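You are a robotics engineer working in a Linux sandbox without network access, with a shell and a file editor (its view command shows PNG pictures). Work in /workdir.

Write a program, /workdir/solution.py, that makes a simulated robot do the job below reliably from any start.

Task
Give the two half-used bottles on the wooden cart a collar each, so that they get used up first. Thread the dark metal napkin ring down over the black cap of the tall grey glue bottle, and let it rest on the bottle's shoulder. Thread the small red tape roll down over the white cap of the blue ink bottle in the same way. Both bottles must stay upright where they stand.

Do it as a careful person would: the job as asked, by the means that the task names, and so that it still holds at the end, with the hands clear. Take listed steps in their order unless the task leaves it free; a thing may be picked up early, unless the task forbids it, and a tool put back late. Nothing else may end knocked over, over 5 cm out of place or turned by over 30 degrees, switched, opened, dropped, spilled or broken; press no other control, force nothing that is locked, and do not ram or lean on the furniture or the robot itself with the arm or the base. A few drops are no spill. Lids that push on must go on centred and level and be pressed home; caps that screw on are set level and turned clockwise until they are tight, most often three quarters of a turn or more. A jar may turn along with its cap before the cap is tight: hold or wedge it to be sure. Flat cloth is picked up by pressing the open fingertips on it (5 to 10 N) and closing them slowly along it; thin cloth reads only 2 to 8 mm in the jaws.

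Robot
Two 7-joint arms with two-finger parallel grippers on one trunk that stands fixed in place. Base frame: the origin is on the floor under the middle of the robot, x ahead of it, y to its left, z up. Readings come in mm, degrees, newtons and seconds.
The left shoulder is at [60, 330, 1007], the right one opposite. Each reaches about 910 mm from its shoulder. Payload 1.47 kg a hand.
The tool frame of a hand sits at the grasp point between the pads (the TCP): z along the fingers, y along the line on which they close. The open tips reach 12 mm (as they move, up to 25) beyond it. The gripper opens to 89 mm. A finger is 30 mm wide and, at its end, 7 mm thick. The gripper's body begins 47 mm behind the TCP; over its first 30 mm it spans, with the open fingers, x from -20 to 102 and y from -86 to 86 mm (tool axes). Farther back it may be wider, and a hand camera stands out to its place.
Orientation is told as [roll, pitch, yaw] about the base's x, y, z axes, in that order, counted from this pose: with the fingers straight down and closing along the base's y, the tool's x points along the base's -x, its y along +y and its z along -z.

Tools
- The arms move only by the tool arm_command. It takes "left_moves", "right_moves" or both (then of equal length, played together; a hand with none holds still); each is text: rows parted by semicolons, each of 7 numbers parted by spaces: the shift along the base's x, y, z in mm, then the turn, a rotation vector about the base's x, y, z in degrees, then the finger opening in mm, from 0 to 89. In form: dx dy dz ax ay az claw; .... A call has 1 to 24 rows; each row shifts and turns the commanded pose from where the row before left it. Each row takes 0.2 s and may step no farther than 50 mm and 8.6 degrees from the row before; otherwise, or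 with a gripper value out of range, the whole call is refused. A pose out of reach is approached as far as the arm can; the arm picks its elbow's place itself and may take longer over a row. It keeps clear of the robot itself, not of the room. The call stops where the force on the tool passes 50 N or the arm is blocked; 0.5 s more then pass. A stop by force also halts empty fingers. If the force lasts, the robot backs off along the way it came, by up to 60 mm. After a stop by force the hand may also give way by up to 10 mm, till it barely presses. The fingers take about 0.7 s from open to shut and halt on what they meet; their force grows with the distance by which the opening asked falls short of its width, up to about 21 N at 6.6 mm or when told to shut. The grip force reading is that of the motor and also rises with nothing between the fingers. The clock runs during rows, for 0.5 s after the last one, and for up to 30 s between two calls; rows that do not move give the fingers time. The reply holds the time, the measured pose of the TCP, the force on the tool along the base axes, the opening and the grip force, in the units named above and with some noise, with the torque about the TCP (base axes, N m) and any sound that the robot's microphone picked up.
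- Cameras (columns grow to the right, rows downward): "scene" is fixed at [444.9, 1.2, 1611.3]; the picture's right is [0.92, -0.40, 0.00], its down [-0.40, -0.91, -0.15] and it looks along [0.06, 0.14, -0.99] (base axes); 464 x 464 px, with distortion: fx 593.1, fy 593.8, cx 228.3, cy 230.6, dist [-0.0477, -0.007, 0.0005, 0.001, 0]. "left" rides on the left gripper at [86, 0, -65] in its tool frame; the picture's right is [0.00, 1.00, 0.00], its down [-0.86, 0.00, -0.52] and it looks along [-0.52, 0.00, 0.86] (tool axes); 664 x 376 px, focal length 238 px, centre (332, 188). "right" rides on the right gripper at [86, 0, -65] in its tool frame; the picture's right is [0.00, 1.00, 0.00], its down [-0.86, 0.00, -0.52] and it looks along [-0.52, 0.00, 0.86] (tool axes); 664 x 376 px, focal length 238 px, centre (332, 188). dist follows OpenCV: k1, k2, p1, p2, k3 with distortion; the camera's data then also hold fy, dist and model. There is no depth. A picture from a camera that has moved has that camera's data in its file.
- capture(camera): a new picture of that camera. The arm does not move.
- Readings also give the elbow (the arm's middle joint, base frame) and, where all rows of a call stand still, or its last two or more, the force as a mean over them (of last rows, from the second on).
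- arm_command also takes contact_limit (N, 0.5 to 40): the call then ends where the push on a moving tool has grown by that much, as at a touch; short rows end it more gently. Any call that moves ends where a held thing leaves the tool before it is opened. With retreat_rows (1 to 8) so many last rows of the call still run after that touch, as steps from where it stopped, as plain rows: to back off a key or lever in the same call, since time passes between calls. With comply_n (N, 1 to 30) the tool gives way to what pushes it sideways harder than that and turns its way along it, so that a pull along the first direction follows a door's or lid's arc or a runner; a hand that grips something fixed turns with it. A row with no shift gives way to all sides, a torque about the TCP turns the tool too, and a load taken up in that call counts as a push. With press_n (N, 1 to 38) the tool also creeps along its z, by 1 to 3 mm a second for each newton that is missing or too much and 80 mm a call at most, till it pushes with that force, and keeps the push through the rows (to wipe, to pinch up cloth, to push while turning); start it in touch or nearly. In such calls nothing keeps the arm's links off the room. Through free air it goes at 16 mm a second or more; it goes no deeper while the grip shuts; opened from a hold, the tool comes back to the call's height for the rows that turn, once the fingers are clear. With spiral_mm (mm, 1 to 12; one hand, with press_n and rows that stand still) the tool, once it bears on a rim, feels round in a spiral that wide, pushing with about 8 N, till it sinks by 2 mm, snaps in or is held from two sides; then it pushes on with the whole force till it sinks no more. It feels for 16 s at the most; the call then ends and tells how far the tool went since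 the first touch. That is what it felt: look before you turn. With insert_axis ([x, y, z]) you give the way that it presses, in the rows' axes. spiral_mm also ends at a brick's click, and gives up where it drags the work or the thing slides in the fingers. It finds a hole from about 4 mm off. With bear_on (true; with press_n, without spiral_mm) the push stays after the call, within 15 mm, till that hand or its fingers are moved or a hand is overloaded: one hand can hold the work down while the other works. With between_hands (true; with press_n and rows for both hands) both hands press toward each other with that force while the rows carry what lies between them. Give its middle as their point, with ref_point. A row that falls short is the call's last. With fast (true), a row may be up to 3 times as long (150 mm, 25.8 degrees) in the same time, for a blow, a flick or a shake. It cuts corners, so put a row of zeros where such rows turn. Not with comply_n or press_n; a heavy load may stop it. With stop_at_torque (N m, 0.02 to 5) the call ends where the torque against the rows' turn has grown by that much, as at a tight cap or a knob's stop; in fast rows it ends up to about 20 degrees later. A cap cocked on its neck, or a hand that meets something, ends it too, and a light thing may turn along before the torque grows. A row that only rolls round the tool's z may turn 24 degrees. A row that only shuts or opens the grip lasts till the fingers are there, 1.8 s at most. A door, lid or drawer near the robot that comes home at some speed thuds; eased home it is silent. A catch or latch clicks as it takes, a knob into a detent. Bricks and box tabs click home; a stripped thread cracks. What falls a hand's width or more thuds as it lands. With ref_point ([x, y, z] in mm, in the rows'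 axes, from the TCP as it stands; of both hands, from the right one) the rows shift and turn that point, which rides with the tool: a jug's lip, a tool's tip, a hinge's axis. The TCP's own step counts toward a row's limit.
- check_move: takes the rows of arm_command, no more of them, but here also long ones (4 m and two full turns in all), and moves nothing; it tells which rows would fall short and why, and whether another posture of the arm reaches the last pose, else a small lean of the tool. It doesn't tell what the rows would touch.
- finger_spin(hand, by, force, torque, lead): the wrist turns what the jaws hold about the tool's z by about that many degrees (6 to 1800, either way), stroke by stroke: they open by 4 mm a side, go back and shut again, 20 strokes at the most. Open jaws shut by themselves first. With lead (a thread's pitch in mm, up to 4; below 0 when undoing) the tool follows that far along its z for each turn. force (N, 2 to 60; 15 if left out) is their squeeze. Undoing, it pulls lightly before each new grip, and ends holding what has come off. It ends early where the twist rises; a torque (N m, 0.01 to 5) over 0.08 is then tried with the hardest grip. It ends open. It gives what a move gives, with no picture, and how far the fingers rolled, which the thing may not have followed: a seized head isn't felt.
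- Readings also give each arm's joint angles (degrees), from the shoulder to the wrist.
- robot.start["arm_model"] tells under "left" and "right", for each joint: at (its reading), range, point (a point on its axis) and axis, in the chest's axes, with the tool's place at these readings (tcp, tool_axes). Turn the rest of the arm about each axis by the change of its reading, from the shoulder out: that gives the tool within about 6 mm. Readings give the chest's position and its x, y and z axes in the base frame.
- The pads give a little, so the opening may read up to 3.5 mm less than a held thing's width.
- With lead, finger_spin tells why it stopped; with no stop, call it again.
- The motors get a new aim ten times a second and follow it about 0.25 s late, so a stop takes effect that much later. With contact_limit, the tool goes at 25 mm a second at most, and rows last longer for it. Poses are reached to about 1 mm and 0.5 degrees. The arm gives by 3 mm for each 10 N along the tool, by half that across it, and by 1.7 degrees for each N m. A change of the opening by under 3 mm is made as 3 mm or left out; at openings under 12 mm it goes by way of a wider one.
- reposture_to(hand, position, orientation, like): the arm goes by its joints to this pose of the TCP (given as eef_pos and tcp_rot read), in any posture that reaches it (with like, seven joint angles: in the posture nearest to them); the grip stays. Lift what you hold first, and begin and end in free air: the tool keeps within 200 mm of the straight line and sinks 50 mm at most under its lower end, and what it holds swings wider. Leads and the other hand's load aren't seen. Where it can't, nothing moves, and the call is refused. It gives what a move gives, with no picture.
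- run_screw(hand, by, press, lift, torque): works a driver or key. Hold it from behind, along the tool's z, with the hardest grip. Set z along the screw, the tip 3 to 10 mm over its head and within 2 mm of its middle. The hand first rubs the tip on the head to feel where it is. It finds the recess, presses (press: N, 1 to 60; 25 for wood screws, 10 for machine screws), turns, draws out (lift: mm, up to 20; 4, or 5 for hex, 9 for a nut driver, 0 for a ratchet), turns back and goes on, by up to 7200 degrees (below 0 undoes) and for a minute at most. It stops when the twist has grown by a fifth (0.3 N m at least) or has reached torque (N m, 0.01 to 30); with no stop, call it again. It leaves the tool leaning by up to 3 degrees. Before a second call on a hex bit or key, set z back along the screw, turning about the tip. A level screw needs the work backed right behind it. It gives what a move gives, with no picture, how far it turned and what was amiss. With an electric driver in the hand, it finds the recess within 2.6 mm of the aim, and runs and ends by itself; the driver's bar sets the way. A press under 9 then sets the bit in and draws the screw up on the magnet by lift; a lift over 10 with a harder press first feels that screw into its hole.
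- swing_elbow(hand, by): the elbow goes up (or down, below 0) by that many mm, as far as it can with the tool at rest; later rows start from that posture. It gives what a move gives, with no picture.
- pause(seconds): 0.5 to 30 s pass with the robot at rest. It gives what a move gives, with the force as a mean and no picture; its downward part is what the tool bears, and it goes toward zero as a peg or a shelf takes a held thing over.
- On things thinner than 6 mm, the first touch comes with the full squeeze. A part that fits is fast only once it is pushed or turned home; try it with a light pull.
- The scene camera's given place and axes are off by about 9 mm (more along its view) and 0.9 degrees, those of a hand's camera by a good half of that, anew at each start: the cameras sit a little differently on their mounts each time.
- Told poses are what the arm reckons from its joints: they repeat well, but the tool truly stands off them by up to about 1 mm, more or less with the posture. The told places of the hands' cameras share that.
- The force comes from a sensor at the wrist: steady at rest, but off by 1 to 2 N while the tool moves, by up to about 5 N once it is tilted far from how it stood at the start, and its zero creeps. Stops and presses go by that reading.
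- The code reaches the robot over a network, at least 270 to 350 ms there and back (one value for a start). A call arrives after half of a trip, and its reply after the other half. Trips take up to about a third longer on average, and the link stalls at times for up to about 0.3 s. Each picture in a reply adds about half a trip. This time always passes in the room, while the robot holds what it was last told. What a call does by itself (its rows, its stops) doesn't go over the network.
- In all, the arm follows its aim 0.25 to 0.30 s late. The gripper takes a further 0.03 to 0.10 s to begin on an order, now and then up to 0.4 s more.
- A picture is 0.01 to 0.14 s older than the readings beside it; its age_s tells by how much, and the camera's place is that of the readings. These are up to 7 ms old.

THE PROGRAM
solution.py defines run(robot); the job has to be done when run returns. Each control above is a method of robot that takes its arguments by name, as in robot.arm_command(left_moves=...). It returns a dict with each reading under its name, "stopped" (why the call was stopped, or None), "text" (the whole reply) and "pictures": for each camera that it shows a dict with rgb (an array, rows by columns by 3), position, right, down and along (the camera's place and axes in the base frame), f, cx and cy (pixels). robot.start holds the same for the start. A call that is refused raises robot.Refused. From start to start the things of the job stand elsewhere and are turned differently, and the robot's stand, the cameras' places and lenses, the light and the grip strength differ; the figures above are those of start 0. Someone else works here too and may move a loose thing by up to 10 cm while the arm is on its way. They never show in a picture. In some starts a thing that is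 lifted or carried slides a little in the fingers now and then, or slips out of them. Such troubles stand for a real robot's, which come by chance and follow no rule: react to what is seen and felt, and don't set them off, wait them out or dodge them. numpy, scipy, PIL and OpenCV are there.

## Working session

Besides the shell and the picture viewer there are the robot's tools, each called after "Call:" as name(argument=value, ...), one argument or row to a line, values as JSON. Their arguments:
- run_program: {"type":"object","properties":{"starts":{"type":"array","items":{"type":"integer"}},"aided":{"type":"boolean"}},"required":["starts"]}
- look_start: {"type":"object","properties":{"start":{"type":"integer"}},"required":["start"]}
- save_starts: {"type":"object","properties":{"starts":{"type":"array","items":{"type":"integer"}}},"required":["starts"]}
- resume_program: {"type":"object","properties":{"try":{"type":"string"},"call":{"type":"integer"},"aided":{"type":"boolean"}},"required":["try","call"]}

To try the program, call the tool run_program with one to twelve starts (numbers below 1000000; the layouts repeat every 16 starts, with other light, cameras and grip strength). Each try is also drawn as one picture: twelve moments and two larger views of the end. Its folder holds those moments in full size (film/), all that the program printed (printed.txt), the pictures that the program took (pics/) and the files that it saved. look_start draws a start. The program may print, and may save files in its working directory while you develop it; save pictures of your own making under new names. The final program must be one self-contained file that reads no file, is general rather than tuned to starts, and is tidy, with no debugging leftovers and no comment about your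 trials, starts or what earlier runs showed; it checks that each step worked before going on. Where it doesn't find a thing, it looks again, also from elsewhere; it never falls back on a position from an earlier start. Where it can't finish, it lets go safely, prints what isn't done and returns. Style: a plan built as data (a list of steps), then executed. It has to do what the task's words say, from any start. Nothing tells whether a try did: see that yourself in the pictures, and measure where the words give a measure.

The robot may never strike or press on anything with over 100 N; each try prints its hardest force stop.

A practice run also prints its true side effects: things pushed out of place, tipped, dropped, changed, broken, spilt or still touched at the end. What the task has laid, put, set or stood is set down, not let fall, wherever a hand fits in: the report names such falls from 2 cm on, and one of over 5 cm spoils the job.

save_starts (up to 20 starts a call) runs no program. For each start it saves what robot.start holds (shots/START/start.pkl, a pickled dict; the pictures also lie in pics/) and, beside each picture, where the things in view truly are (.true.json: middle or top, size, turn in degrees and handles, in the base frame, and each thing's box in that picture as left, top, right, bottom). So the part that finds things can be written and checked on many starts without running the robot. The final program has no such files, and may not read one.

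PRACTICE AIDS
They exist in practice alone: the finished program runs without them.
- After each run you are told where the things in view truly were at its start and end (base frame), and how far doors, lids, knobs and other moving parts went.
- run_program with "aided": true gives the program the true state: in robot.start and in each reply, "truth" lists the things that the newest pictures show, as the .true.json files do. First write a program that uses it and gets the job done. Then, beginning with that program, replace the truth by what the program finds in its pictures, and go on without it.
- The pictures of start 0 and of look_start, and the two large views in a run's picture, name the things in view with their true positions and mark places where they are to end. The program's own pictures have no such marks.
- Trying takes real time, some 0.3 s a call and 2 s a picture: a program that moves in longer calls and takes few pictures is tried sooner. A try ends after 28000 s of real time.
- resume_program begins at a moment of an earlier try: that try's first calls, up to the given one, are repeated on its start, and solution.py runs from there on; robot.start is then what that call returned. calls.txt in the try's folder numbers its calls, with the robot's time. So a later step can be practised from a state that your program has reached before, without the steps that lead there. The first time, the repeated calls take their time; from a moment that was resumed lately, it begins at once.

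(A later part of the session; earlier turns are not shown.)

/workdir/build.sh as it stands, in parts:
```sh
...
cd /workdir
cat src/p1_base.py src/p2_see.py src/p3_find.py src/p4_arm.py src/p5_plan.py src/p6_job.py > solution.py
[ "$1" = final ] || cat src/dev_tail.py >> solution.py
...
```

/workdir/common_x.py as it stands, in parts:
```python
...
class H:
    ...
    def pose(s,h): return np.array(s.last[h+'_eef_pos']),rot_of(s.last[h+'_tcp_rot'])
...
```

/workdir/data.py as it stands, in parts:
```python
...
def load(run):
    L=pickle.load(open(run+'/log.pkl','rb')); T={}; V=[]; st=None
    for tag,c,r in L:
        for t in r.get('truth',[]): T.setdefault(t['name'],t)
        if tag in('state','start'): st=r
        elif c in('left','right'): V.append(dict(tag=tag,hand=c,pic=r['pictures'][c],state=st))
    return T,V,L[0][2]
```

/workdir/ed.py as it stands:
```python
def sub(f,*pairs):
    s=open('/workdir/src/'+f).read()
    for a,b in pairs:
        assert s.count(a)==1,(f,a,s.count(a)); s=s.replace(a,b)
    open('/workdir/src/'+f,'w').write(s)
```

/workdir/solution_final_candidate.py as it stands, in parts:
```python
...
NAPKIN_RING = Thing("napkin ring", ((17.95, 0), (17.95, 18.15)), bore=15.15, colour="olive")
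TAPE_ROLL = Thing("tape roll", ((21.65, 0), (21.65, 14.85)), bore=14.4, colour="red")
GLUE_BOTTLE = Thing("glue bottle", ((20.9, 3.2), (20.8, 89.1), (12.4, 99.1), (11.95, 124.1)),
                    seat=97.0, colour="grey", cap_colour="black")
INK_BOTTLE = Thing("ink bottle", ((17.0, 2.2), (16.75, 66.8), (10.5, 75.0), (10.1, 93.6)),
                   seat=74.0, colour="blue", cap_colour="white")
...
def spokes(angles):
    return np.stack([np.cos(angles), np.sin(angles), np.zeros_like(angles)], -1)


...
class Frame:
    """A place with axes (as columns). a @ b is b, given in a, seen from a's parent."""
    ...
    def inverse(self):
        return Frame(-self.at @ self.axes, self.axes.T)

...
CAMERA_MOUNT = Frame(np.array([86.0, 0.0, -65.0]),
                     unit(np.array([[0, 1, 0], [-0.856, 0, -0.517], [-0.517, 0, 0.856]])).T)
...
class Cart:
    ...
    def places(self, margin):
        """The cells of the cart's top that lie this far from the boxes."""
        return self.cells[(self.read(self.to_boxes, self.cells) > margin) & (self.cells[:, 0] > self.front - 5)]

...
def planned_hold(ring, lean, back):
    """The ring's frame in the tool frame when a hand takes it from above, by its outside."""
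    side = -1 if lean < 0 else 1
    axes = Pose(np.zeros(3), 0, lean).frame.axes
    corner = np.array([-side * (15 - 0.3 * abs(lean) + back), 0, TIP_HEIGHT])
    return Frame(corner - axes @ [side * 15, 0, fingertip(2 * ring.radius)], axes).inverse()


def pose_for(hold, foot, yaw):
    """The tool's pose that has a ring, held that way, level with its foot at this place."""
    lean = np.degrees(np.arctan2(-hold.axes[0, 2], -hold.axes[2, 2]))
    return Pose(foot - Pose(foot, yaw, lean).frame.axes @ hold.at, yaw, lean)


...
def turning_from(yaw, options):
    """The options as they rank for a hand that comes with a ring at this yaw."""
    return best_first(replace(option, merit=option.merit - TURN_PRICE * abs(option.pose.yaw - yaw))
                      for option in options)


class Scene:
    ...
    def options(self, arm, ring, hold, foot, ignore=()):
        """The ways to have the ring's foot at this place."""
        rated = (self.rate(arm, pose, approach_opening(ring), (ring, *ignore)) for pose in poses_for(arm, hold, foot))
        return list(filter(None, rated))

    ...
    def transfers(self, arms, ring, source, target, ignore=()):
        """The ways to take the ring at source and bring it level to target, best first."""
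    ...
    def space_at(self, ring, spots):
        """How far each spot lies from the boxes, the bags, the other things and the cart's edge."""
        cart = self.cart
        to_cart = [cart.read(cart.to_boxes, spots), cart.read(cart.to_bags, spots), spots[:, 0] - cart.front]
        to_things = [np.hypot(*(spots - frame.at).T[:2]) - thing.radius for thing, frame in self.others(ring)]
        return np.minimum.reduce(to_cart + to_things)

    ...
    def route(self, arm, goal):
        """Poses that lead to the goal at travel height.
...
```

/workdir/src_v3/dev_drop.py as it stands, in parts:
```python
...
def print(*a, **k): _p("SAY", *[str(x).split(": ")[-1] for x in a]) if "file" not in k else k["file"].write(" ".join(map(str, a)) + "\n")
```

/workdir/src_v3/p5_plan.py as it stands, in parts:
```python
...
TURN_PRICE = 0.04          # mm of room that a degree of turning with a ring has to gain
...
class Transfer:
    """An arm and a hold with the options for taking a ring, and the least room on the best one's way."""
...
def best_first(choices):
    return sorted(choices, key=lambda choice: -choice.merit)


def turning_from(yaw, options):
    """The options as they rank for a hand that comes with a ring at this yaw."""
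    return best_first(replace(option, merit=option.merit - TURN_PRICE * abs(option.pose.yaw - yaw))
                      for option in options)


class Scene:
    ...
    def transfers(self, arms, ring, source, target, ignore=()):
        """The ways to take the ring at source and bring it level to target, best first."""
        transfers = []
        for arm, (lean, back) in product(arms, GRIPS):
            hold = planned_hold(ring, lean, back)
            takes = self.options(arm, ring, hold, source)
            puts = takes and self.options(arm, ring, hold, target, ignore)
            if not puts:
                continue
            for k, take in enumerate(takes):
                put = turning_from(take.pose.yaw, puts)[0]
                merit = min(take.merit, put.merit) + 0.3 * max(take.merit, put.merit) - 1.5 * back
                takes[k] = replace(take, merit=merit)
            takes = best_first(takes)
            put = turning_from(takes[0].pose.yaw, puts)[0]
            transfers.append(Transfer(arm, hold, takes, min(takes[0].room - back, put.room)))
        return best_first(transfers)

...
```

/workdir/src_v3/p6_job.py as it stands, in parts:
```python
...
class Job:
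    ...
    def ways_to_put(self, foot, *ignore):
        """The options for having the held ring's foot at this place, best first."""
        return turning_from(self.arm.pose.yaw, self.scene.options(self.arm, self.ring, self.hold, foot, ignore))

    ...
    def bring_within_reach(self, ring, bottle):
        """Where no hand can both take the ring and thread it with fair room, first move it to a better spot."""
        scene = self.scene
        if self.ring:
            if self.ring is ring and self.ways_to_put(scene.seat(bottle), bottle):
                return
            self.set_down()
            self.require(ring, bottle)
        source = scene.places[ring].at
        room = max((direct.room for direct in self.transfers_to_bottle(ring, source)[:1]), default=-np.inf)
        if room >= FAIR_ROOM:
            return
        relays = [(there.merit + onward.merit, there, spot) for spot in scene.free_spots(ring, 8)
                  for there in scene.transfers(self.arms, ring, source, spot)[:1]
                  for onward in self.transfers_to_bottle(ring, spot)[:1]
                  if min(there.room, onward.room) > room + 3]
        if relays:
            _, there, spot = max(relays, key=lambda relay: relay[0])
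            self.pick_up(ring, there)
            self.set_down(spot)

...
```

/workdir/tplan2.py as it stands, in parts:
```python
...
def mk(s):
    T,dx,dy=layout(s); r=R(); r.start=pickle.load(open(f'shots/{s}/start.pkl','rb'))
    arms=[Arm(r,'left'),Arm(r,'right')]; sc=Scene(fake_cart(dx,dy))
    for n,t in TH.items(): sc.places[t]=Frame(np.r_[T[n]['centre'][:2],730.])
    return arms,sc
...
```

Call:
run_program(
  starts=[5008,5009,5010,5011,5012,5013,5014,5015,5016,5017,5018,5019],
)

```text
start 5008: the program ran to its end; ended at 131 s after 70 calls; force stops 0; side effects: none; picture: runs/030_start5008/film.png
truly, at the start (base frame, mm): napkin ring middle [533.0, 117.0, 739.0], turned -58.0 degrees; glue bottle middle [611.0, 37.0, 792.0], turned -18.0 degrees; paper tape roll middle [598.0, 129.0, 737.0], turned -105.0 degrees; ink bottle middle [674.0, 132.0, 777.0], turned -91.0 degrees; card box lid middle [785.0, -145.0, 911.0], turned -90.0 degrees; gift card middle [785.0, -190.0, 930.0], turned -100.0 degrees; flat gift bag middle [574.0, -322.0, 754.0], turned -84.0 degrees; flat gift bag middle [570.0, -322.0, 747.0], turned -95.0 degrees; flat gift bag middle [571.0, -317.0, 740.0], turned -92.0 degrees; flat gift bag middle [572.0, -321.0, 733.0], turned -84.0 degrees; card box middle [785.0, -145.0, 828.0], turned -90.0 degrees; envelope middle [602.0, -233.0, 661.0], turned -178.0 degrees; magazine middle [601.0, -227.0, 653.0], turned -177.0 degrees; booklet middle [607.0, -232.0, 647.0], turned -178.0 degrees
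truly, at the end (base frame, mm): napkin ring middle [611.0, 37.0, 836.0], turned -58.0 degrees; glue bottle middle [611.0, 37.0, 792.0], turned -18.0 degrees; paper tape roll middle [673.0, 131.0, 812.0], turned -95.0 degrees; ink bottle middle [674.0, 132.0, 777.0], turned -91.0 degrees; flat gift bag middle [574.0, -322.0, 754.0], turned -84.0 degrees; flat gift bag middle [570.0, -322.0, 747.0], turned -95.0 degrees; flat gift bag middle [571.0, -317.0, 740.0], turned -92.0 degrees; flat gift bag middle [572.0, -321.0, 733.0], turned -84.0 degrees; gift card middle [785.0, -190.0, 930.0], turned -100.0 degrees
truly, parts that move: cart pull out tray slides from 0 (shut) to 260 (open) mm: 0 at the start, 0 to 0 on the way, 0 at the end
thread the napkin ring onto the glue bottle: Setback: things no longer stand as they did

start 5009: the program ran to its end; ended at 179 s after 88 calls; force stops 0; side effects: none; picture: runs/030_start5009/film.png
truly, at the start (base frame, mm): napkin ring middle [734.0, -104.0, 739.0], turned 120.0 degrees; glue bottle middle [669.0, 71.0, 792.0], turned -85.0 degrees; paper tape roll middle [703.0, 147.0, 737.0], turned -160.0 degrees; ink bottle middle [651.0, -88.0, 777.0], turned -175.0 degrees
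truly, at the end (base frame, mm): napkin ring middle [669.0, 70.0, 836.0], turned 79.0 degrees; glue bottle middle [669.0, 71.0, 792.0], turned -85.0 degrees; paper tape roll middle [651.0, -88.0, 812.0], turned -160.0 degrees; ink bottle middle [651.0, -88.0, 777.0], turned -175.0 degrees; flat gift bag middle [674.0, -372.0, 754.0], turned -84.0 degrees; flat gift bag middle [670.0, -372.0, 747.0], turned -95.0 degrees; flat gift bag middle [671.0, -367.0, 740.0], turned -92.0 degrees; flat gift bag middle [672.0, -371.0, 733.0], turned -84.0 degrees
truly, parts that move: cart pull out tray slides from 0 (shut) to 260 (open) mm: 0 at the start, 0 to 0 on the way, 0 at the end
thread the napkin ring onto the glue bottle: Setback: the right hand has no pose with enough room there

start 5010: the program ran to its end; ended at 124 s after 61 calls; force stops 0; side effects: none; picture: runs/030_start5010/film.png
truly, at the start (base frame, mm): napkin ring middle [704.0, 111.0, 739.0], turned 111.0 degrees; glue bottle middle [670.0, -58.0, 792.0], turned -71.0 degrees; paper tape roll middle [556.0, 98.0, 737.0], turned -9.0 degrees; ink bottle middle [568.0, 12.0, 777.0], turned -27.0 degrees; flat gift bag middle [624.0, -322.0, 754.0], turned -84.0 degrees; flat gift bag middle [620.0, -322.0, 747.0], turned -95.0 degrees; flat gift bag middle [621.0, -317.0, 740.0], turned -92.0 degrees; flat gift bag middle [622.0, -321.0, 733.0], turned -84.0 degrees; gift card middle [835.0, -190.0, 930.0], turned -100.0 degrees; card box lid middle [835.0, -145.0, 911.0], turned -90.0 degrees; small keepsake box lid middle [870.0, 150.0, 945.0], turned -90.0 degrees; envelope middle [652.0, -233.0, 661.0], turned -178.0 degrees
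truly, at the end (base frame, mm): napkin ring middle [670.0, -58.0, 836.0], turned 109.0 degrees; glue bottle middle [670.0, -58.0, 792.0], turned -71.0 degrees; paper tape roll middle [568.0, 12.0, 812.0], turned -9.0 degrees; ink bottle middle [568.0, 12.0, 777.0], turned -27.0 degrees; flat gift bag middle [624.0, -322.0, 754.0], turned -84.0 degrees; flat gift bag middle [620.0, -322.0, 747.0], turned -95.0 degrees; flat gift bag middle [621.0, -317.0, 740.0], turned -92.0 degrees; flat gift bag middle [622.0, -321.0, 733.0], turned -84.0 degrees
truly, parts that move: cart pull out tray slides from 0 (shut) to 260 (open) mm: 0 at the start, 0 to 0 on the way, 0 at the end

start 5011: the program ran to its end; ended at 122 s after 64 calls; force stops 0; side effects: none; picture: runs/030_start5011/film.png
truly, at the start (base frame, mm): napkin ring middle [664.0, -109.0, 739.0], turned 9.0 degrees; glue bottle middle [723.0, 48.0, 792.0], turned -49.0 degrees; paper tape roll middle [717.0, 186.0, 737.0], turned -168.0 degrees; ink bottle middle [723.0, -163.0, 777.0], turned -98.0 degrees
truly, at the end (base frame, mm): napkin ring middle [722.0, 47.0, 836.0], turned 19.0 degrees; glue bottle middle [723.0, 48.0, 792.0], turned -49.0 degrees; paper tape roll middle [723.0, -163.0, 812.0], turned 173.0 degrees; ink bottle middle [723.0, -163.0, 777.0], turned -98.0 degrees; flat gift bag middle [674.0, -372.0, 754.0], turned -84.0 degrees; flat gift bag middle [670.0, -372.0, 747.0], turned -95.0 degrees; flat gift bag middle [671.0, -367.0, 740.0], turned -92.0 degrees; flat gift bag middle [672.0, -371.0, 733.0], turned -84.0 degrees
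truly, parts that move: cart pull out tray slides from 0 (shut) to 260 (open) mm: 0 at the start, 0 to 0 on the way, 0 at the end

start 5012: the program ran to its end; ended at 121 s after 64 calls; force stops 0; side effects: none; picture: runs/030_start5012/film.png
truly, at the start (base frame, mm): napkin ring middle [594.0, 86.0, 739.0], turned 28.0 degrees; glue bottle middle [532.0, 161.0, 792.0], turned 107.0 degrees; paper tape roll middle [516.0, -30.0, 737.0], turned -4.0 degrees; ink bottle middle [670.0, -130.0, 777.0], turned -130.0 degrees; small keepsake box lid middle [820.0, 100.0, 945.0], turned -90.0 degrees; gift card middle [785.0, -240.0, 930.0], turned -100.0 degrees; card box lid middle [785.0, -195.0, 911.0], turned -90.0 degrees; small keepsake box middle [820.0, 100.0, 907.0], turned -90.0 degrees; flat gift bag middle [574.0, -372.0, 754.0], turned -84.0 degrees; flat gift bag middle [570.0, -372.0, 747.0], turned -95.0 degrees; keepsake box lid middle [815.0, 100.0, 836.0], turned -90.0 degrees; flat gift bag middle [571.0, -367.0, 740.0], turned -92.0 degrees; flat gift bag middle [572.0, -371.0, 733.0], turned -84.0 degrees; card box middle [785.0, -195.0, 828.0], turned -90.0 degrees; keepsake box middle [815.0, 100.0, 790.0], turned -90.0 degrees
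truly, at the end (base frame, mm): napkin ring middle [532.0, 161.0, 836.0], turned 34.0 degrees; glue bottle middle [532.0, 161.0, 792.0], turned 107.0 degrees; paper tape roll middle [669.0, -130.0, 812.0], turned -4.0 degrees; ink bottle middle [670.0, -130.0, 777.0], turned -130.0 degrees; flat gift bag middle [574.0, -372.0, 754.0], turned -84.0 degrees; flat gift bag middle [570.0, -372.0, 747.0], turned -95.0 degrees; flat gift bag middle [571.0, -367.0, 740.0], turned -92.0 degrees; flat gift bag middle [572.0, -371.0, 733.0], turned -84.0 degrees; gift card middle [785.0, -240.0, 930.0], turned -100.0 degrees; card box lid middle [785.0, -195.0, 911.0], turned -90.0 degrees
truly, parts that move: cart pull out tray slides from 0 (shut) to 260 (open) mm: 0 at the start, 0 to 0 on the way, 0 at the end

start 5013: the program ran to its end; ended at 300 s after 151 calls; force stops 0; side effects: ring tipped; ring on the floor; ring was dropped, not set down; picture: runs/030_start5013/film.png
truly, at the start (base frame, mm): napkin ring middle [746.0, -139.0, 739.0], turned -118.0 degrees; glue bottle middle [701.0, 70.0, 792.0], turned 75.0 degrees; paper tape roll middle [708.0, -38.0, 737.0], turned -3.0 degrees; ink bottle middle [561.0, 124.0, 777.0], turned 54.0 degrees; card box lid middle [835.0, -245.0, 911.0], turned -90.0 degrees; flat gift bag middle [624.0, -422.0, 754.0], turned -84.0 degrees; gift card middle [835.0, -290.0, 930.0], turned -100.0 degrees; flat gift bag middle [620.0, -422.0, 747.0], turned -95.0 degrees; flat gift bag middle [621.0, -417.0, 740.0], turned -92.0 degrees; flat gift bag middle [622.0, -421.0, 733.0], turned -84.0 degrees
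truly, at the end (base frame, mm): napkin ring middle [461.0, 113.0, 17.0], turned 61.0 degrees; glue bottle middle [701.0, 70.0, 792.0], turned 75.0 degrees; paper tape roll middle [561.0, 123.0, 812.0], turned -4.0 degrees; ink bottle middle [561.0, 124.0, 777.0], turned 54.0 degrees; flat gift bag middle [624.0, -422.0, 754.0], turned -84.0 degrees; flat gift bag middle [620.0, -422.0, 747.0], turned -95.0 degrees; flat gift bag middle [621.0, -417.0, 740.0], turned -92.0 degrees; flat gift bag middle [622.0, -421.0, 733.0], turned -84.0 degrees
truly, parts that move: cart pull out tray slides from 0 (shut) to 260 (open) mm: 0 at the start, 0 to 0 on the way, 0 at the end
thread the napkin ring onto the glue bottle: Setback: things no longer stand as they did
thread the napkin ring onto the glue bottle: Setback: stopped in row 16 (right hand): the held thing left the tool; the commanded pose is now the measured one
the napkin ring has slipped out of the fingers
thread the napkin ring onto the glue bottle: Impasse: the napkin ring is not seen from any side
thread the napkin ring onto the glue bottle: Setback: no hand can tip the napkin ring where it was seen
thread the napkin ring onto the glue bottle: Setback: no hand can tip the napkin ring where it was seen
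thread the napkin ring onto the glue bottle: Impasse: the napkin ring is not seen from any side
NOT DONE: thread the napkin ring onto the glue bottle

start 5014: the program ran to its end; ended at 124 s after 64 calls; force stops 0; side effects: none; picture: runs/030_start5014/film.png
truly, at the start (base frame, mm): napkin ring middle [680.0, 42.0, 739.0], turned -146.0 degrees; glue bottle middle [607.0, -4.0, 792.0], turned 103.0 degrees; paper tape roll middle [621.0, 234.0, 737.0], turned -59.0 degrees; ink bottle middle [743.0, -35.0, 777.0], turned 29.0 degrees; flat gift bag middle [624.0, -322.0, 754.0], turned -84.0 degrees; flat gift bag middle [620.0, -322.0, 747.0], turned -95.0 degrees; flat gift bag middle [621.0, -317.0, 740.0], turned -92.0 degrees; flat gift bag middle [622.0, -321.0, 733.0], turned -84.0 degrees; gift card middle [835.0, -190.0, 930.0], turned -100.0 degrees; card box lid middle [835.0, -145.0, 911.0], turned -90.0 degrees; envelope middle [652.0, -233.0, 661.0], turned -178.0 degrees
truly, at the end (base frame, mm): napkin ring middle [607.0, -4.0, 836.0], turned -146.0 degrees; glue bottle middle [607.0, -4.0, 792.0], turned 103.0 degrees; paper tape roll middle [743.0, -36.0, 812.0], turned -55.0 degrees; ink bottle middle [743.0, -35.0, 777.0], turned 29.0 degrees; flat gift bag middle [624.0, -322.0, 754.0], turned -84.0 degrees; flat gift bag middle [620.0, -322.0, 747.0], turned -95.0 degrees; flat gift bag middle [621.0, -317.0, 740.0], turned -92.0 degrees; flat gift bag middle [622.0, -321.0, 733.0], turned -84.0 degrees

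start 5015: the program ran to its end; ended at 127 s after 64 calls; force stops 0; side effects: none; picture: runs/030_start5015/film.png
truly, at the start (base frame, mm): napkin ring middle [555.0, -94.0, 739.0], turned -106.0 degrees; glue bottle middle [658.0, 84.0, 792.0], turned 106.0 degrees; paper tape roll middle [554.0, 120.0, 737.0], turned -84.0 degrees; ink bottle middle [730.0, -64.0, 777.0], turned -67.0 degrees
truly, at the end (base frame, mm): napkin ring middle [657.0, 83.0, 836.0], turned -107.0 degrees; glue bottle middle [658.0, 84.0, 792.0], turned 107.0 degrees; paper tape roll middle [729.0, -64.0, 812.0], turned -84.0 degrees; ink bottle middle [730.0, -64.0, 777.0], turned -66.0 degrees; flat gift bag middle [624.0, -322.0, 754.0], turned -84.0 degrees; flat gift bag middle [620.0, -321.0, 747.0], turned -95.0 degrees; flat gift bag middle [622.0, -317.0, 740.0], turned -92.0 degrees; flat gift bag middle [622.0, -321.0, 733.0], turned -84.0 degrees
truly, parts that move: cart pull out tray slides from 0 (shut) to 260 (open) mm: 0 at the start, 0 to 0 on the way, 0 at the end

start 5016: the program ran to its end; ended at 164 s after 84 calls; force stops 0; side effects: none; picture: runs/030_start5016/film.png
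truly, at the start (base frame, mm): napkin ring middle [654.0, -142.0, 739.0], turned -21.0 degrees; glue bottle middle [547.0, 41.0, 792.0], turned -178.0 degrees; paper tape roll middle [612.0, 42.0, 737.0], turned 143.0 degrees; ink bottle middle [694.0, 189.0, 777.0], turned 21.0 degrees; card box lid middle [835.0, -195.0, 911.0], turned -90.0 degrees; gift card middle [835.0, -240.0, 930.0], turned -100.0 degrees; flat gift bag middle [624.0, -372.0, 754.0], turned -84.0 degrees; flat gift bag middle [620.0, -372.0, 747.0], turned -95.0 degrees; flat gift bag middle [621.0, -367.0, 740.0], turned -92.0 degrees; flat gift bag middle [622.0, -371.0, 733.0], turned -84.0 degrees
truly, at the end (base frame, mm): napkin ring middle [547.0, 41.0, 836.0], turned -10.0 degrees; glue bottle middle [547.0, 41.0, 792.0], turned -178.0 degrees; paper tape roll middle [691.0, 187.0, 812.0], turned -37.0 degrees; ink bottle middle [694.0, 189.0, 777.0], turned 21.0 degrees; flat gift bag middle [624.0, -372.0, 754.0], turned -84.0 degrees; flat gift bag middle [620.0, -372.0, 747.0], turned -95.0 degrees; flat gift bag middle [621.0, -367.0, 740.0], turned -92.0 degrees; flat gift bag middle [622.0, -371.0, 733.0], turned -84.0 degrees
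truly, parts that move: cart pull out tray slides from 0 (shut) to 260 (open) mm: 0 at the start, 0 to 0 on the way, 0 at the end
thread the napkin ring onto the glue bottle: Setback: stopped in row 14 (right hand): the held thing left the tool; the commanded pose is now the measured one
the napkin ring has slipped out of the fingers

start 5017: the program ran to its end; ended at 125 s after 65 calls; force stops 0; side effects: none; picture: runs/030_start5017/film.png
truly, at the start (base frame, mm): napkin ring middle [742.0, 38.0, 739.0], turned -15.0 degrees; glue bottle middle [755.0, 163.0, 792.0], turned 145.0 degrees; paper tape roll middle [610.0, 180.0, 737.0], turned 170.0 degrees; ink bottle middle [776.0, -177.0, 777.0], turned 179.0 degrees
truly, at the end (base frame, mm): napkin ring middle [755.0, 163.0, 836.0], turned -5.0 degrees; glue bottle middle [755.0, 163.0, 792.0], turned 145.0 degrees; paper tape roll middle [775.0, -177.0, 812.0], turned 148.0 degrees; ink bottle middle [776.0, -177.0, 777.0], turned 179.0 degrees; flat gift bag middle [674.0, -372.0, 754.0], turned -84.0 degrees; flat gift bag middle [670.0, -372.0, 747.0], turned -95.0 degrees; flat gift bag middle [671.0, -367.0, 740.0], turned -92.0 degrees; flat gift bag middle [672.0, -371.0, 733.0], turned -84.0 degrees
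truly, parts that move: cart pull out tray slides from 0 (shut) to 260 (open) mm: 0 at the start, 0 to 0 on the way, 0 at the end

start 5018: the program ran to its end; ended at 112 s after 60 calls; force stops 0; side effects: none; picture: runs/030_start5018/film.png
truly, at the start (base frame, mm): napkin ring middle [624.0, 14.0, 739.0], turned 9.0 degrees; glue bottle middle [520.0, 129.0, 792.0], turned 114.0 degrees; paper tape roll middle [590.0, 234.0, 737.0], turned 112.0 degrees; ink bottle middle [505.0, 15.0, 777.0], turned 130.0 degrees; card box lid middle [785.0, -145.0, 911.0], turned -90.0 degrees; gift card middle [785.0, -190.0, 930.0], turned -100.0 degrees; flat gift bag middle [574.0, -322.0, 754.0], turned -84.0 degrees; flat gift bag middle [570.0, -322.0, 747.0], turned -95.0 degrees; flat gift bag middle [571.0, -317.0, 740.0], turned -92.0 degrees; card box middle [785.0, -145.0, 828.0], turned -90.0 degrees; flat gift bag middle [572.0, -321.0, 733.0], turned -84.0 degrees; envelope middle [602.0, -233.0, 661.0], turned -178.0 degrees; booklet middle [613.0, 66.0, 653.0], turned -177.0 degrees; magazine middle [601.0, -227.0, 653.0], turned -177.0 degrees; booklet middle [607.0, -232.0, 647.0], turned -178.0 degrees; small keepsake box lid middle [820.0, 150.0, 945.0], turned -90.0 degrees
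truly, at the end (base frame, mm): napkin ring middle [519.0, 128.0, 836.0], turned 3.0 degrees; glue bottle middle [520.0, 129.0, 792.0], turned 114.0 degrees; paper tape roll middle [504.0, 15.0, 812.0], turned 112.0 degrees; ink bottle middle [505.0, 15.0, 777.0], turned 130.0 degrees; flat gift bag middle [574.0, -322.0, 754.0], turned -84.0 degrees; flat gift bag middle [570.0, -322.0, 747.0], turned -95.0 degrees; flat gift bag middle [571.0, -317.0, 740.0], turned -92.0 degrees; flat gift bag middle [572.0, -321.0, 733.0], turned -84.0 degrees; gift card middle [785.0, -190.0, 930.0], turned -100.0 degrees
truly, parts that move: cart pull out tray slides from 0 (shut) to 260 (open) mm: 0 at the start, 0 to 0 on the way, 0 at the end

start 5019: the program ran to its end; ended at 111 s after 60 calls; force stops 0; side effects: none; picture: runs/030_start5019/film.png
truly, at the start (base frame, mm): napkin ring middle [729.0, -58.0, 739.0], turned 87.0 degrees; glue bottle middle [650.0, 142.0, 792.0], turned 9.0 degrees; paper tape roll middle [561.0, 6.0, 737.0], turned -33.0 degrees; ink bottle middle [625.0, -4.0, 777.0], turned 169.0 degrees; flat gift bag middle [624.0, -372.0, 754.0], turned -84.0 degrees; flat gift bag middle [620.0, -372.0, 747.0], turned -95.0 degrees; flat gift bag middle [621.0, -367.0, 740.0], turned -92.0 degrees; card box lid middle [835.0, -195.0, 911.0], turned -90.0 degrees; gift card middle [835.0, -240.0, 930.0], turned -100.0 degrees; flat gift bag middle [622.0, -371.0, 733.0], turned -84.0 degrees
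truly, at the end (base frame, mm): napkin ring middle [650.0, 142.0, 836.0], turned 90.0 degrees; glue bottle middle [650.0, 142.0, 792.0], turned 9.0 degrees; paper tape roll middle [625.0, -5.0, 812.0], turned -32.0 degrees; ink bottle middle [625.0, -4.0, 777.0], turned 169.0 degrees; flat gift bag middle [624.0, -372.0, 754.0], turned -84.0 degrees; flat gift bag middle [620.0, -372.0, 747.0], turned -95.0 degrees; flat gift bag middle [621.0, -367.0, 740.0], turned -92.0 degrees; flat gift bag middle [622.0, -371.0, 733.0], turned -84.0 degrees
truly, parts that move: cart pull out tray slides from 0 (shut) to 260 (open) mm: 0 at the start, 0 to 0 on the way, 0 at the end
```

View /workdir/runs/030_start5013/film.png

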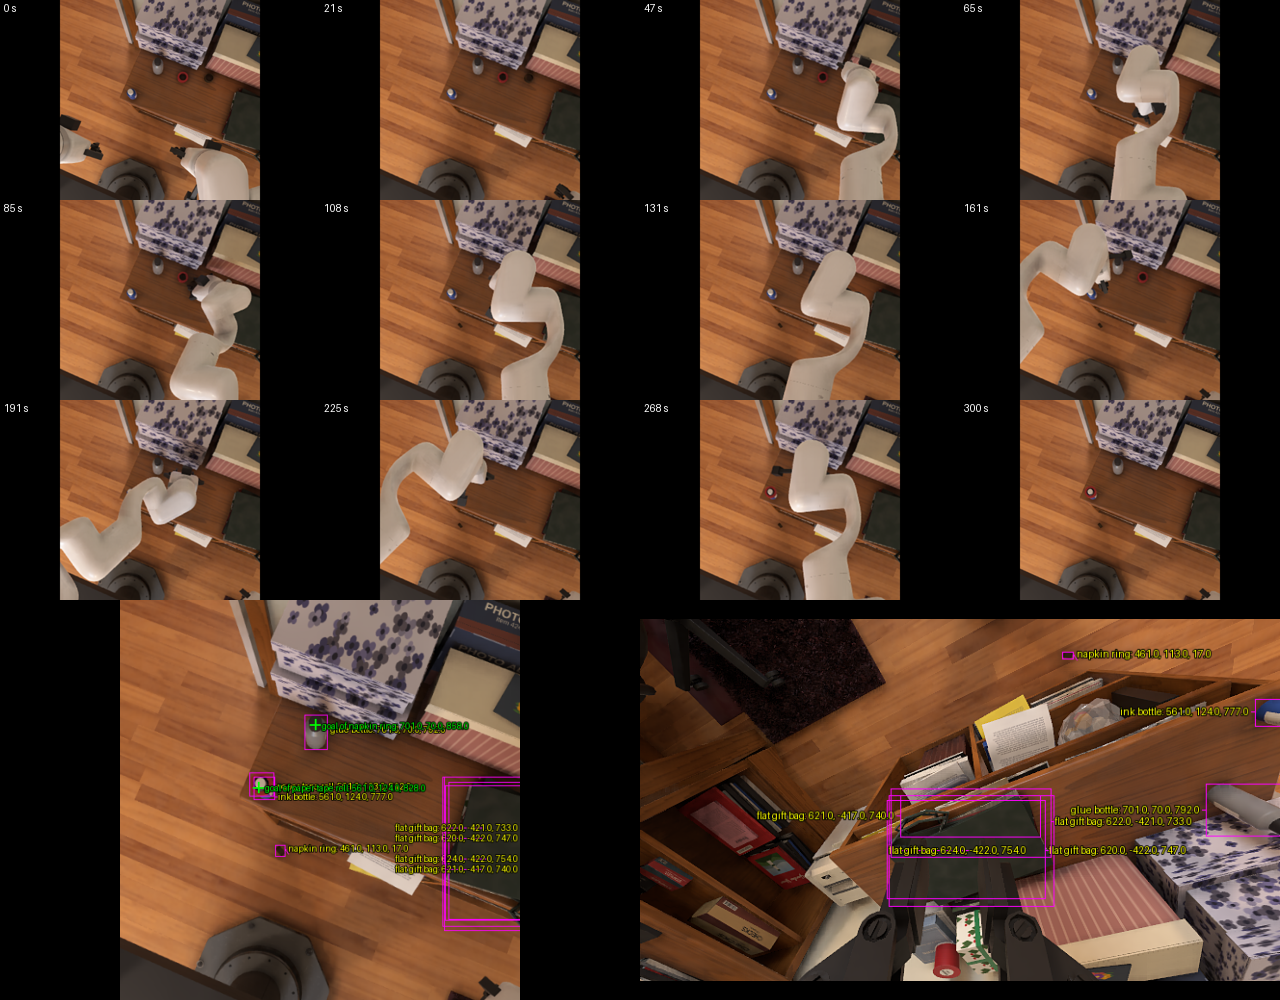

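```bash
cd /workdir && sed -n 20,62p runs/030_start5013/calls.txt | cut -c1-220; ls runs/030_start5013/pics | head -60 | tr '\n' ' '
```

```text
20 44.0 s arm_command
21 47.3 s arm_command
22 47.6 s capture
23 53.3 s arm_command
24 53.6 s capture
25 56.7 s arm_command
26 57.8 s check_move
27 59.5 s arm_command
28 65.3 s arm_command
29 71.0 s arm_command
30 72.6 s arm_command
31 72.9 s capture
32 78.5 s arm_command
33 78.8 s capture
34 81.9 s arm_command
35 82.2 s capture
36 84.7 s arm_command
37 85.0 s capture
38 86.9 s arm_command
39 87.2 s capture
40 88.1 s check_move
41 94.0 s arm_command
42 97.9 s arm_command
43 99.6 s arm_command
44 101.6 s arm_command
45 102.0 s capture
46 102.8 s check_move
47 107.5 s arm_command
48 107.8 s capture
49 108.8 s check_move
50 111.9 s arm_command
51 112.2 s capture
52 113.3 s check_move
53 116.2 s arm_command
54 116.5 s capture
55 117.6 s check_move
56 121.9 s arm_command
57 122.2 s capture
58 123.3 s check_move
59 126.2 s arm_command
60 126.5 s capture
61 127.6 s check_move
62 131.3 s arm_command
000_left.json 000_left.png 000_right.json 000_right.png 000_scene.json 000_scene.png 006_right.json 006_right.png 009_right.json 009_right.png 011_right.json 011_right.png 016_left.json 016_left.png 019_left.json 019_left.png 021_left.json 021_left.png 028_right.json 028_right.png 031_right.json 031_right.png 041_right.json 041_right.png 044_right.json 044_right.png 046_right.json 046_right.png 049_right.json 049_right.png 051_right.json 051_right.png 059_right.json 059_right.png 063_right.json 063_right.png 066_right.json 066_right.png 070_right.json 070_right.png 074_right.json 074_right.png 077_right.json 077_right.png 081_right.json 081_right.png 088_left.json 088_left.png 092_left.json 092_left.png 095_left.json 095_left.png 099_left.json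 099_left.png 102_left.json 102_left.png 106_left.json 106_left.png 112_left.json 112_left.png 
```

```bash
cd /workdir && python - <<'E'
import json,cv2,numpy as np
ims=[]
for n in ('041','049','051','059'):
    d=json.load(open(f'runs/030_start5013/pics/{n}_right.json')); print(n,{k:d[k] for k in d if k in('position','along','right')})
    ims.append(cv2.imread(f'runs/030_start5013/pics/{n}_right.png'))
cv2.imwrite('m.png',np.vstack([np.hstack(ims[:2]),np.hstack(ims[2:])]))
E
grep -B4 "held thing left" runs/0{13,14,29}_*/trace.txt | grep "held thing left\|look" | grep -v SAY | sed 's/gap.*stopped/ stopped/; s/glue.*hold/hold/' | cut -c1-140
```

```text
041 {'position': [655.1, -197.9, 912.7], 'right': [-0.9384, 0.3454, -0.0005], 'along': [0.3025, 0.8212, -0.484]}
049 {'position': [655.5, -196.9, 772.0], 'right': [-0.9386, 0.3452, 0.0046], 'along': [0.3009, 0.8246, -0.4792]}
051 {'position': [655.6, -197.3, 785.3], 'right': [-0.9387, 0.3449, 0.0046], 'along': [0.3008, 0.8249, -0.4786]}
059 {'position': [586.3, 73.1, 910.4], 'right': [0.7656, -0.6434, 0.0023], 'along': [-0.5667, -0.676, -0.471]}
runs/013_start1107/trace.txt-  look 6 glue?[720.16  45.59 730.04] ink ?[ 720.74 -162.6   729.64] tape?[714.61 186.26 729.83] napk[ 662.9  -1
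runs/013_start1107/trace.txt-  look 7 hold [ 8.9  -0.05 27.61] lean 22.4 sup 0.90 foot [ 662.9  -109.83  728.77]
runs/013_start1107/trace.txt: #20 l 41.1 [660.8, -109.2, 840.2] [-0.1, -22.2, -10.2]  stopped in row 5 (left hand): the held thing left the 
runs/013_start1110/trace.txt-  look 9 glue?[607.33  -3.91 730.03] ink [742.8  -34.94 729.88] tape?[621.77 232.63 730.52] napk[726.14  81.85 
runs/013_start1110/trace.txt-  look 10 hold [ 7.89 -0.05 27.91] lean 22.5 sup 0.80 foot [726.04  81.6  729.68]
runs/013_start1110/trace.txt: #28 l 59.0 [723.1, 81.3, 899.0] [-0.1, -22.2, 0.1]  stopped in row 8 (left hand): the held thing left the tool
runs/013_start1113/trace.txt-  look 9 hold [ 8.16 -0.04 27.5 ] lean 22.3 sup 0.84 foot [688.65 101.94 730.05]
runs/013_start1113/trace.txt-  look 10 hold [ 7.97 -0.13 27.76] lean 22.5 sup 0.85 foot [688.83 102.51 871.58]
runs/013_start1113/trace.txt: #30 l 58.9 [724.8, 137.4, 906.6] [0.1, -21.9, 10.0]  stopped in row 6 (left hand): the held thing left the too
runs/014_start1118/trace.txt-  look 10 hold [ 5.26 -0.03 27.26] lean 15.1 sup 0.78 foot [671.02 -24.42 730.51]
runs/014_start1118/trace.txt-  look 11 hold [ 5.3  -0.05 27.21] lean 15.1 sup 0.80 foot [671.07 -23.84 744.75]
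runs/014_start1118/trace.txt: #32 r 64.0 [724.5, -81.1, 895.9] [0.1, -14.8, 0.1]  stopped in row 10 (right hand): the held thing left the to
runs/029_start1211/trace.txt-  look 10 hold [10.6   0.15 28.23] lean 30.5 sup 0.73 foot [730.61 -56.52 728.46]
runs/029_start1211/trace.txt-  look 11 hold [10.47  0.13 28.66] lean 31.4 sup 0.75 foot [730.62 -55.63 741.54]
runs/029_start1211/trace.txt: #31 l 56.3 [708.9, -19.1, 823.0] [0.0, -30.4, 19.9]  stopped in row 5 (left hand): the held thing left the too
runs/029_start1215/trace.txt-  look 10 hold [ 6.61 -0.15 29.41] lean 17.4 sup 0.84 foot [ 617.41 -158.43  729.89]
runs/029_start1215/trace.txt-  look 11 hold [ 6.06 -0.11 29.87] lean 17.2 sup 0.88 foot [ 617.35 -158.93  743.09]
runs/029_start1215/trace.txt: #33 r 64.0 [617.3, -160.8, 855.8] [-0.2, -15.3, 110.2]  stopped in row 4 (right hand): the held thing left the
runs/029_start1215/trace.txt-  look 16 hold [-4.95  0.06 27.02] lean -12.6 sup 0.94 foot [ 652.41 -159.8   730.43]
runs/029_start1215/trace.txt-  look 17 hold [-4.9   0.02 27.03] lean -12.6 sup 0.95 foot [ 652.7  -159.45  744.74]
runs/029_start1215/trace.txt: #50 r 94.0 [631.7, -149.6, 885.1] [0.0, 12.0, -118.4]  stopped in row 7 (right hand): the held thing left the 
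```

View /workdir/m.png

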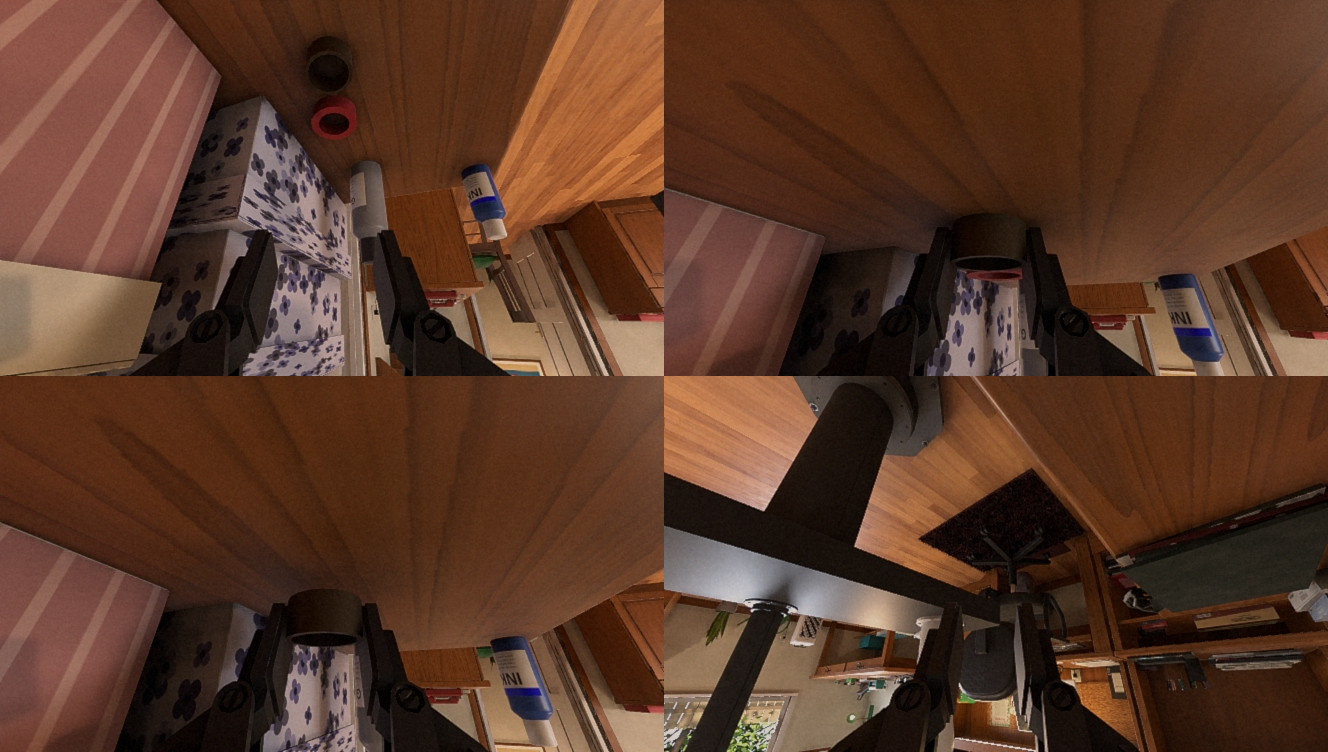

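```bash
cd /workdir && cat tplan2.py | head -40; grep -n "def route" -A18 src/p5_plan.py | head -5
```

```text
from tplan import *
def mk(s):
    T,dx,dy=layout(s); r=R(); r.start=pickle.load(open(f'shots/{s}/start.pkl','rb'))
    arms=[Arm(r,'left'),Arm(r,'right')]; sc=Scene(fake_cart(dx,dy))
    for n,t in TH.items(): sc.places[t]=Frame(np.r_[T[n]['centre'][:2],730.])
    return arms,sc
if __name__=='__main__':
  for s in range(16):
    arms,sc=mk(s); print(s,end=': ')
    for ring,b in((NAPKIN_RING,GLUE_BOTTLE),(TAPE_ROLL,INK_BOTTLE)):
        t=time.time(); seat=sc.seat(b); tr=sc.transfers(arms,ring,sc.places[ring].at,seat,(b,))
        if tr:
            x=tr[0]; tk=x.takes[0]; pt=turning_from(tk.pose.yaw,sc.options(x.arm,ring,x.hold,seat,(b,)))[0]
            x.arm.pose=tk.pose; x.arm.opening=30; w=sc.route(x.arm,pt.pose)
            print('%s l%.0f take %.0f (%.0f,%.1f) put %.0f (%.0f,%.1f) back %.0f rise %.0f edge %.0f'%(x.arm.hand[0],tk.pose.lean,tk.pose.yaw,tk.room,x.arm.strain(tk.pose),pt.pose.yaw,pt.room,x.arm.strain(pt.pose.at_least(910)),max(w[0].at[0]-w[1].at[0],w[3].at[0]-w[2].at[0]),w[1].at[2]-w[0].at[2],min(w[1].at[0],w[2].at[0])-sc.cart.back.min()+220),end=' | ')
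        else: print('NONE',end=' | ')
        sc.places[ring]=sc.places[b].shifted(b.seat*UP)
    print()
276:    def route(self, arm, goal):
277-        """Poses that lead to the goal at travel height.
278-
279-        Where the hand needs room or reach to turn, it rises or draws back, if it can no farther than the cart goes.
280-        """
```

```bash
cd /workdir && cat > tedge.py <<'E'
from tplan2 import *
rng=np.random.default_rng(1)
def line(sc,x,ring,b):
    seat=sc.seat(b); tk=x.takes[0]; pt=turning_from(tk.pose.yaw,sc.options(x.arm,ring,x.hold,seat,(b,)))[0]
    x.arm.pose=tk.pose; x.arm.opening=30
    try: w=sc.route(x.arm,pt.pose)
    except Setback: return (999,-999,0,x.room)
    ends=min(tk.pose.at[0],pt.pose.at[0])
    return abs(tk.pose.yaw-pt.pose.yaw), min(w[1].at[0],w[2].at[0])-sc.cart.front, ends-sc.cart.front, x.room
out=[]
for s in range(16):
    for k in range(7):
        arms,sc=mk(s); ring,b=(TAPE_ROLL,INK_BOTTLE) if k==1 else (NAPKIN_RING,GLUE_BOTTLE)
        if k>1:
            while 1:
                p=sc.places[ring].at+rng.uniform(30,100)*spokes(np.array(rng.uniform(0,6.3)))
                if sc.space_at(ring,p[None])[0]>30: break
            sc.places[ring]=Frame(p)
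        tr=sc.transfers(arms,ring,sc.places[ring].at,sc.seat(b),(b,))
        if tr:
            r=line(sc,tr[0],ring,b); out.append(r)
            if r[0]>60 or r[1]<r[2]-15: print(s,k,'turn %.0f min edge %.0f ends %.0f room %.0f'%r)
print(len(out))
E
time python tedge.py
```

```text
1 6 turn 60 min edge 102 ends 102 room 10
3 3 turn 80 min edge 146 ends 146 room 23
3 4 turn 70 min edge 83 ends 83 room 3
5 6 turn 70 min edge 159 ends 159 room 17
7 4 turn 90 min edge 101 ends 101 room 16
8 1 turn 180 min edge 76 ends 97 room 15
110
real	0m46.413s
user	0m46.192s
sys	0m0.185s
```

```bash
cd /workdir && cat > t5013.py <<'E'
from tplan2 import *
import json
d=json.load(open('runs/030_start5013/pics/049_right.json'))
cam=Frame(np.array(d['position']),np.array([d['right'],d['down'],d['along']]).T); tool=cam@CAMERA_MOUNT.inverse()
foot=tool.out(planned_hold(NAPKIN_RING,30,0).at); print(foot, tool.axes[:,2])
d=json.load(open('runs/030_start5013/pics/059_right.json'))
cam=Frame(np.array(d['position']),np.array([d['right'],d['down'],d['along']]).T); print('slip at',(cam@CAMERA_MOUNT.inverse()).out(planned_hold(NAPKIN_RING,30,0).at))
arms,sc=mk(5); ring,b=NAPKIN_RING,GLUE_BOTTLE; sc.places[ring]=Frame(np.r_[foot[:2],730]); print('front',sc.cart.front)
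for x in sc.transfers(arms,ring,sc.places[ring].at,sc.seat(b),(b,))[:10]:
    tk=x.takes[0]; pt=turning_from(tk.pose.yaw,sc.options(x.arm,ring,x.hold,sc.seat(b),(b,)))[0]
    print(x.arm.hand,'lean %.0f take %.0f (%.0f) put %.0f (%.0f) merit %.1f room %.1f'%(tk.pose.lean,tk.pose.yaw,tk.room,pt.pose.yaw,pt.room,x.merit,x.room))
E
python t5013.py
```

```text
[693.77343683 -92.26781699 729.99443114] [ 0.17009187  0.47408057 -0.8639553 ]
slip at [514.44999229 -12.54092413 869.43560993]
front 516.5
right lean 30 take -290 (20) put 0 (31) merit 9.2 room 19.8
right lean 22 take -290 (17) put 10 (29) merit 8.2 room 16.5
left lean 30 take 10 (4) put 10 (29) merit 3.4 room 3.8
right lean 15 take -300 (15) put 10 (18) merit 1.9 room 15.4
left lean 22 take 0 (1) put 0 (34) merit 1.0 room 0.7
right lean 30 take -290 (24) put 0 (29) merit -0.5 room 16.6
left lean 30 take 0 (4) put 0 (29) merit -5.3 room -2.7
right lean 22 take -290 (24) put 0 (39) merit -6.0 room 12.9
right lean 15 take -300 (26) put 10 (29) merit -7.5 room 15.1
right lean -25 take -110 (23) put -120 (3) merit -8.6 room 2.5
```

```bash
cd /workdir && head -12 tplan.py; python tplan2.py > plan_before.txt; grep "^8:" plan_before.txt
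cat > tedge2.py <<'E'
from tplan2 import *
# how near the front edge does a turn take the ring, by lean and yaw range?
for s in (5,8):
  arms,sc=mk(s); arm=arms[1]; arm.opening=30; ring=NAPKIN_RING
  print('layout',s)
  for lean in (0,15,30,-25):
    hold=planned_hold(ring,lean,0); o=[]
    for y0,y1 in ((0,-90),(0,-130),(0,-180),(-90,-270),(-130,-230),(-200,-290),(0,-290)):
        x=sc.cart.front+130
        a=pose_for(hold,np.array([x,-90,870.]),y0); b=pose_for(hold,np.array([x,40,870.]),y1); arm.pose=a
        try: w=sc.route(arm,b); o.append('%d..%d:%.0f'%(y0,y1,w[1].at[0]-sc.cart.front))
        except Setback: o.append('%d..%d:none'%(y0,y1))
    print(lean,*o)
E
python tedge2.py
```

```text
import sys,time,json,pickle,glob
exec(''.join(open('src/'+f).read() for f in('p1_base.py','p2_see.py','p3_find.py','p4_arm.py','p5_plan.py')))
TH=dict(zip(['napkin ring','glue bottle','paper tape roll','ink bottle'],[NAPKIN_RING,GLUE_BOTTLE,TAPE_ROLL,INK_BOTTLE]))
class R: pass
CB=[t for t in json.load(open('shots/0/pics/000_scene.true.json'))['things'] if t['name']=='card box'][0]['centre']
def fake_cart(dx,dy):
    c=Cart.__new__(Cart); c.cells=grid(c.XS,c.YS,[730.]); c.back=np.where(c.YS>8+dy,706.5,732.5)+dx
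    c.to_boxes=c.signed_distance(c.XS[:,None]>=c.back-3); c.to_bags=c.signed_distance((c.YS[None]<-163+dy)&(c.XS[:,None]>480+dx)); return c
def layout(s):
    T={}
    for c in ['scene','left','right']:
        for t in json.load(open(f'shots/{s}/pics/000_{c}.true.json'))['things']: T[t['name']]=t
8: r l-0 take -30 (23,0.0) put -30 (86,0.0) back 0 rise 0 edge 10 | l l15 take 220 (10,0.0) put 30 (22,0.0) back 100 rise 0 edge 56 | 
layout 5
0 0..-90:130 0..-130:130 0..-180:130 -90..-270:90 -130..-230:90 -200..-290:130 0..-290:90
15 0..-90:128 0..-130:128 0..-180:128 -90..-270:70 -130..-230:91 -200..-290:132 0..-290:69
30 0..-90:126 0..-130:126 0..-180:114 -90..-270:10 -130..-230:93 -200..-290:134 0..-290:9
-25 0..-90:133 0..-130:133 0..-180:133 -90..-270:130 -130..-230:128 -200..-290:127 0..-290:133
layout 8
0 0..-90:130 0..-130:130 0..-180:130 -90..-270:90 -130..-230:90 -200..-290:130 0..-290:90
15 0..-90:128 0..-130:128 0..-180:128 -90..-270:70 -130..-230:91 -200..-290:132 0..-290:69
30 0..-90:126 0..-130:126 0..-180:114 -90..-270:10 -130..-230:93 -200..-290:134 0..-290:9
-25 0..-90:113 0..-130:113 0..-180:113 -90..-270:130 -130..-230:128 -200..-290:127 0..-290:113
```

```bash
cd /workdir && python - <<'E'
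from ed import sub
sub('p5_plan.py',('''def turning_from(yaw, options):
    """The options as they rank for a hand that comes with a ring at this yaw."""
    return best_first(replace(option, merit=option.merit - TURN_PRICE * abs(option.pose.yaw - yaw))
                      for option in options)
''','''def swings_out(start, goal):
    """Whether the turn between two poses is so wide that the hand has to draw back to the cart's edge for it."""
    return abs(goal.yaw - start.yaw) + 3 * max(goal.lean, 0) > 245


def turning_from(start, options):
    """The options as they rank for a hand that comes with a ring from this pose."""
    def price(goal):
        return TURN_PRICE * abs(goal.yaw - start.yaw) + 40 * swings_out(start, goal)

    return best_first(replace(option, merit=option.merit - price(option.pose)) for option in options)
'''),
("""                put = turning_from(take.pose.yaw, puts)[0]
""","""                put = turning_from(take.pose, puts)[0]
"""),
("""            put = turning_from(takes[0].pose.yaw, puts)[0]
            transfers.append(Transfer(arm, hold, takes, min(takes[0].room - back, put.room)))
""","""            put = turning_from(takes[0].pose, puts)[0]
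            room = 0 if swings_out(takes[0].pose, put.pose) else min(takes[0].room - back, put.room)
            transfers.append(Transfer(arm, hold, takes, room))
"""))
sub('p6_job.py',("turning_from(self.arm.pose.yaw,","turning_from(self.arm.pose,"),
("""            if self.ring is ring and self.ways_to_put(scene.seat(bottle), bottle):
                return
""","""            puts = self.ways_to_put(scene.seat(bottle), bottle) if self.ring is ring else []
            if puts and not swings_out(self.arm.pose, puts[0].pose):
                return
"""))
E
sed -i 's/turning_from(tk.pose.yaw/turning_from(tk.pose/' tplan2.py tedge.py t5013.py; python t5013.py; python tplan2.py > plan_after.txt; diff plan_before.txt plan_after.txt && echo same; ./build.sh
```

```text
[693.77343683 -92.26781699 729.99443114] [ 0.17009187  0.47408057 -0.8639553 ]
slip at [514.44999229 -12.54092413 869.43560993]
front 516.5
right lean 30 take -60 (5) put 0 (31) merit 4.1 room 5.4
left lean 30 take 10 (4) put 10 (29) merit 3.4 room 3.8
right lean 22 take -60 (4) put 10 (29) merit 3.2 room 3.7
right lean 15 take 0 (1) put 10 (18) merit 1.9 room 0.6
left lean 22 take 0 (1) put 0 (34) merit 1.0 room 0.7
right lean 30 take -290 (24) put -310 (14) merit -4.7 room 14.4
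left lean 30 take 0 (4) put 0 (29) merit -5.3 room -2.7
right lean -25 take -110 (23) put -120 (3) merit -8.6 room 2.5
right lean 22 take -300 (25) put -310 (12) merit -11.5 room 12.2
right lean 15 take -10 (2) put 10 (29) merit -11.8 room -9.0
same
1545 solution.py
```

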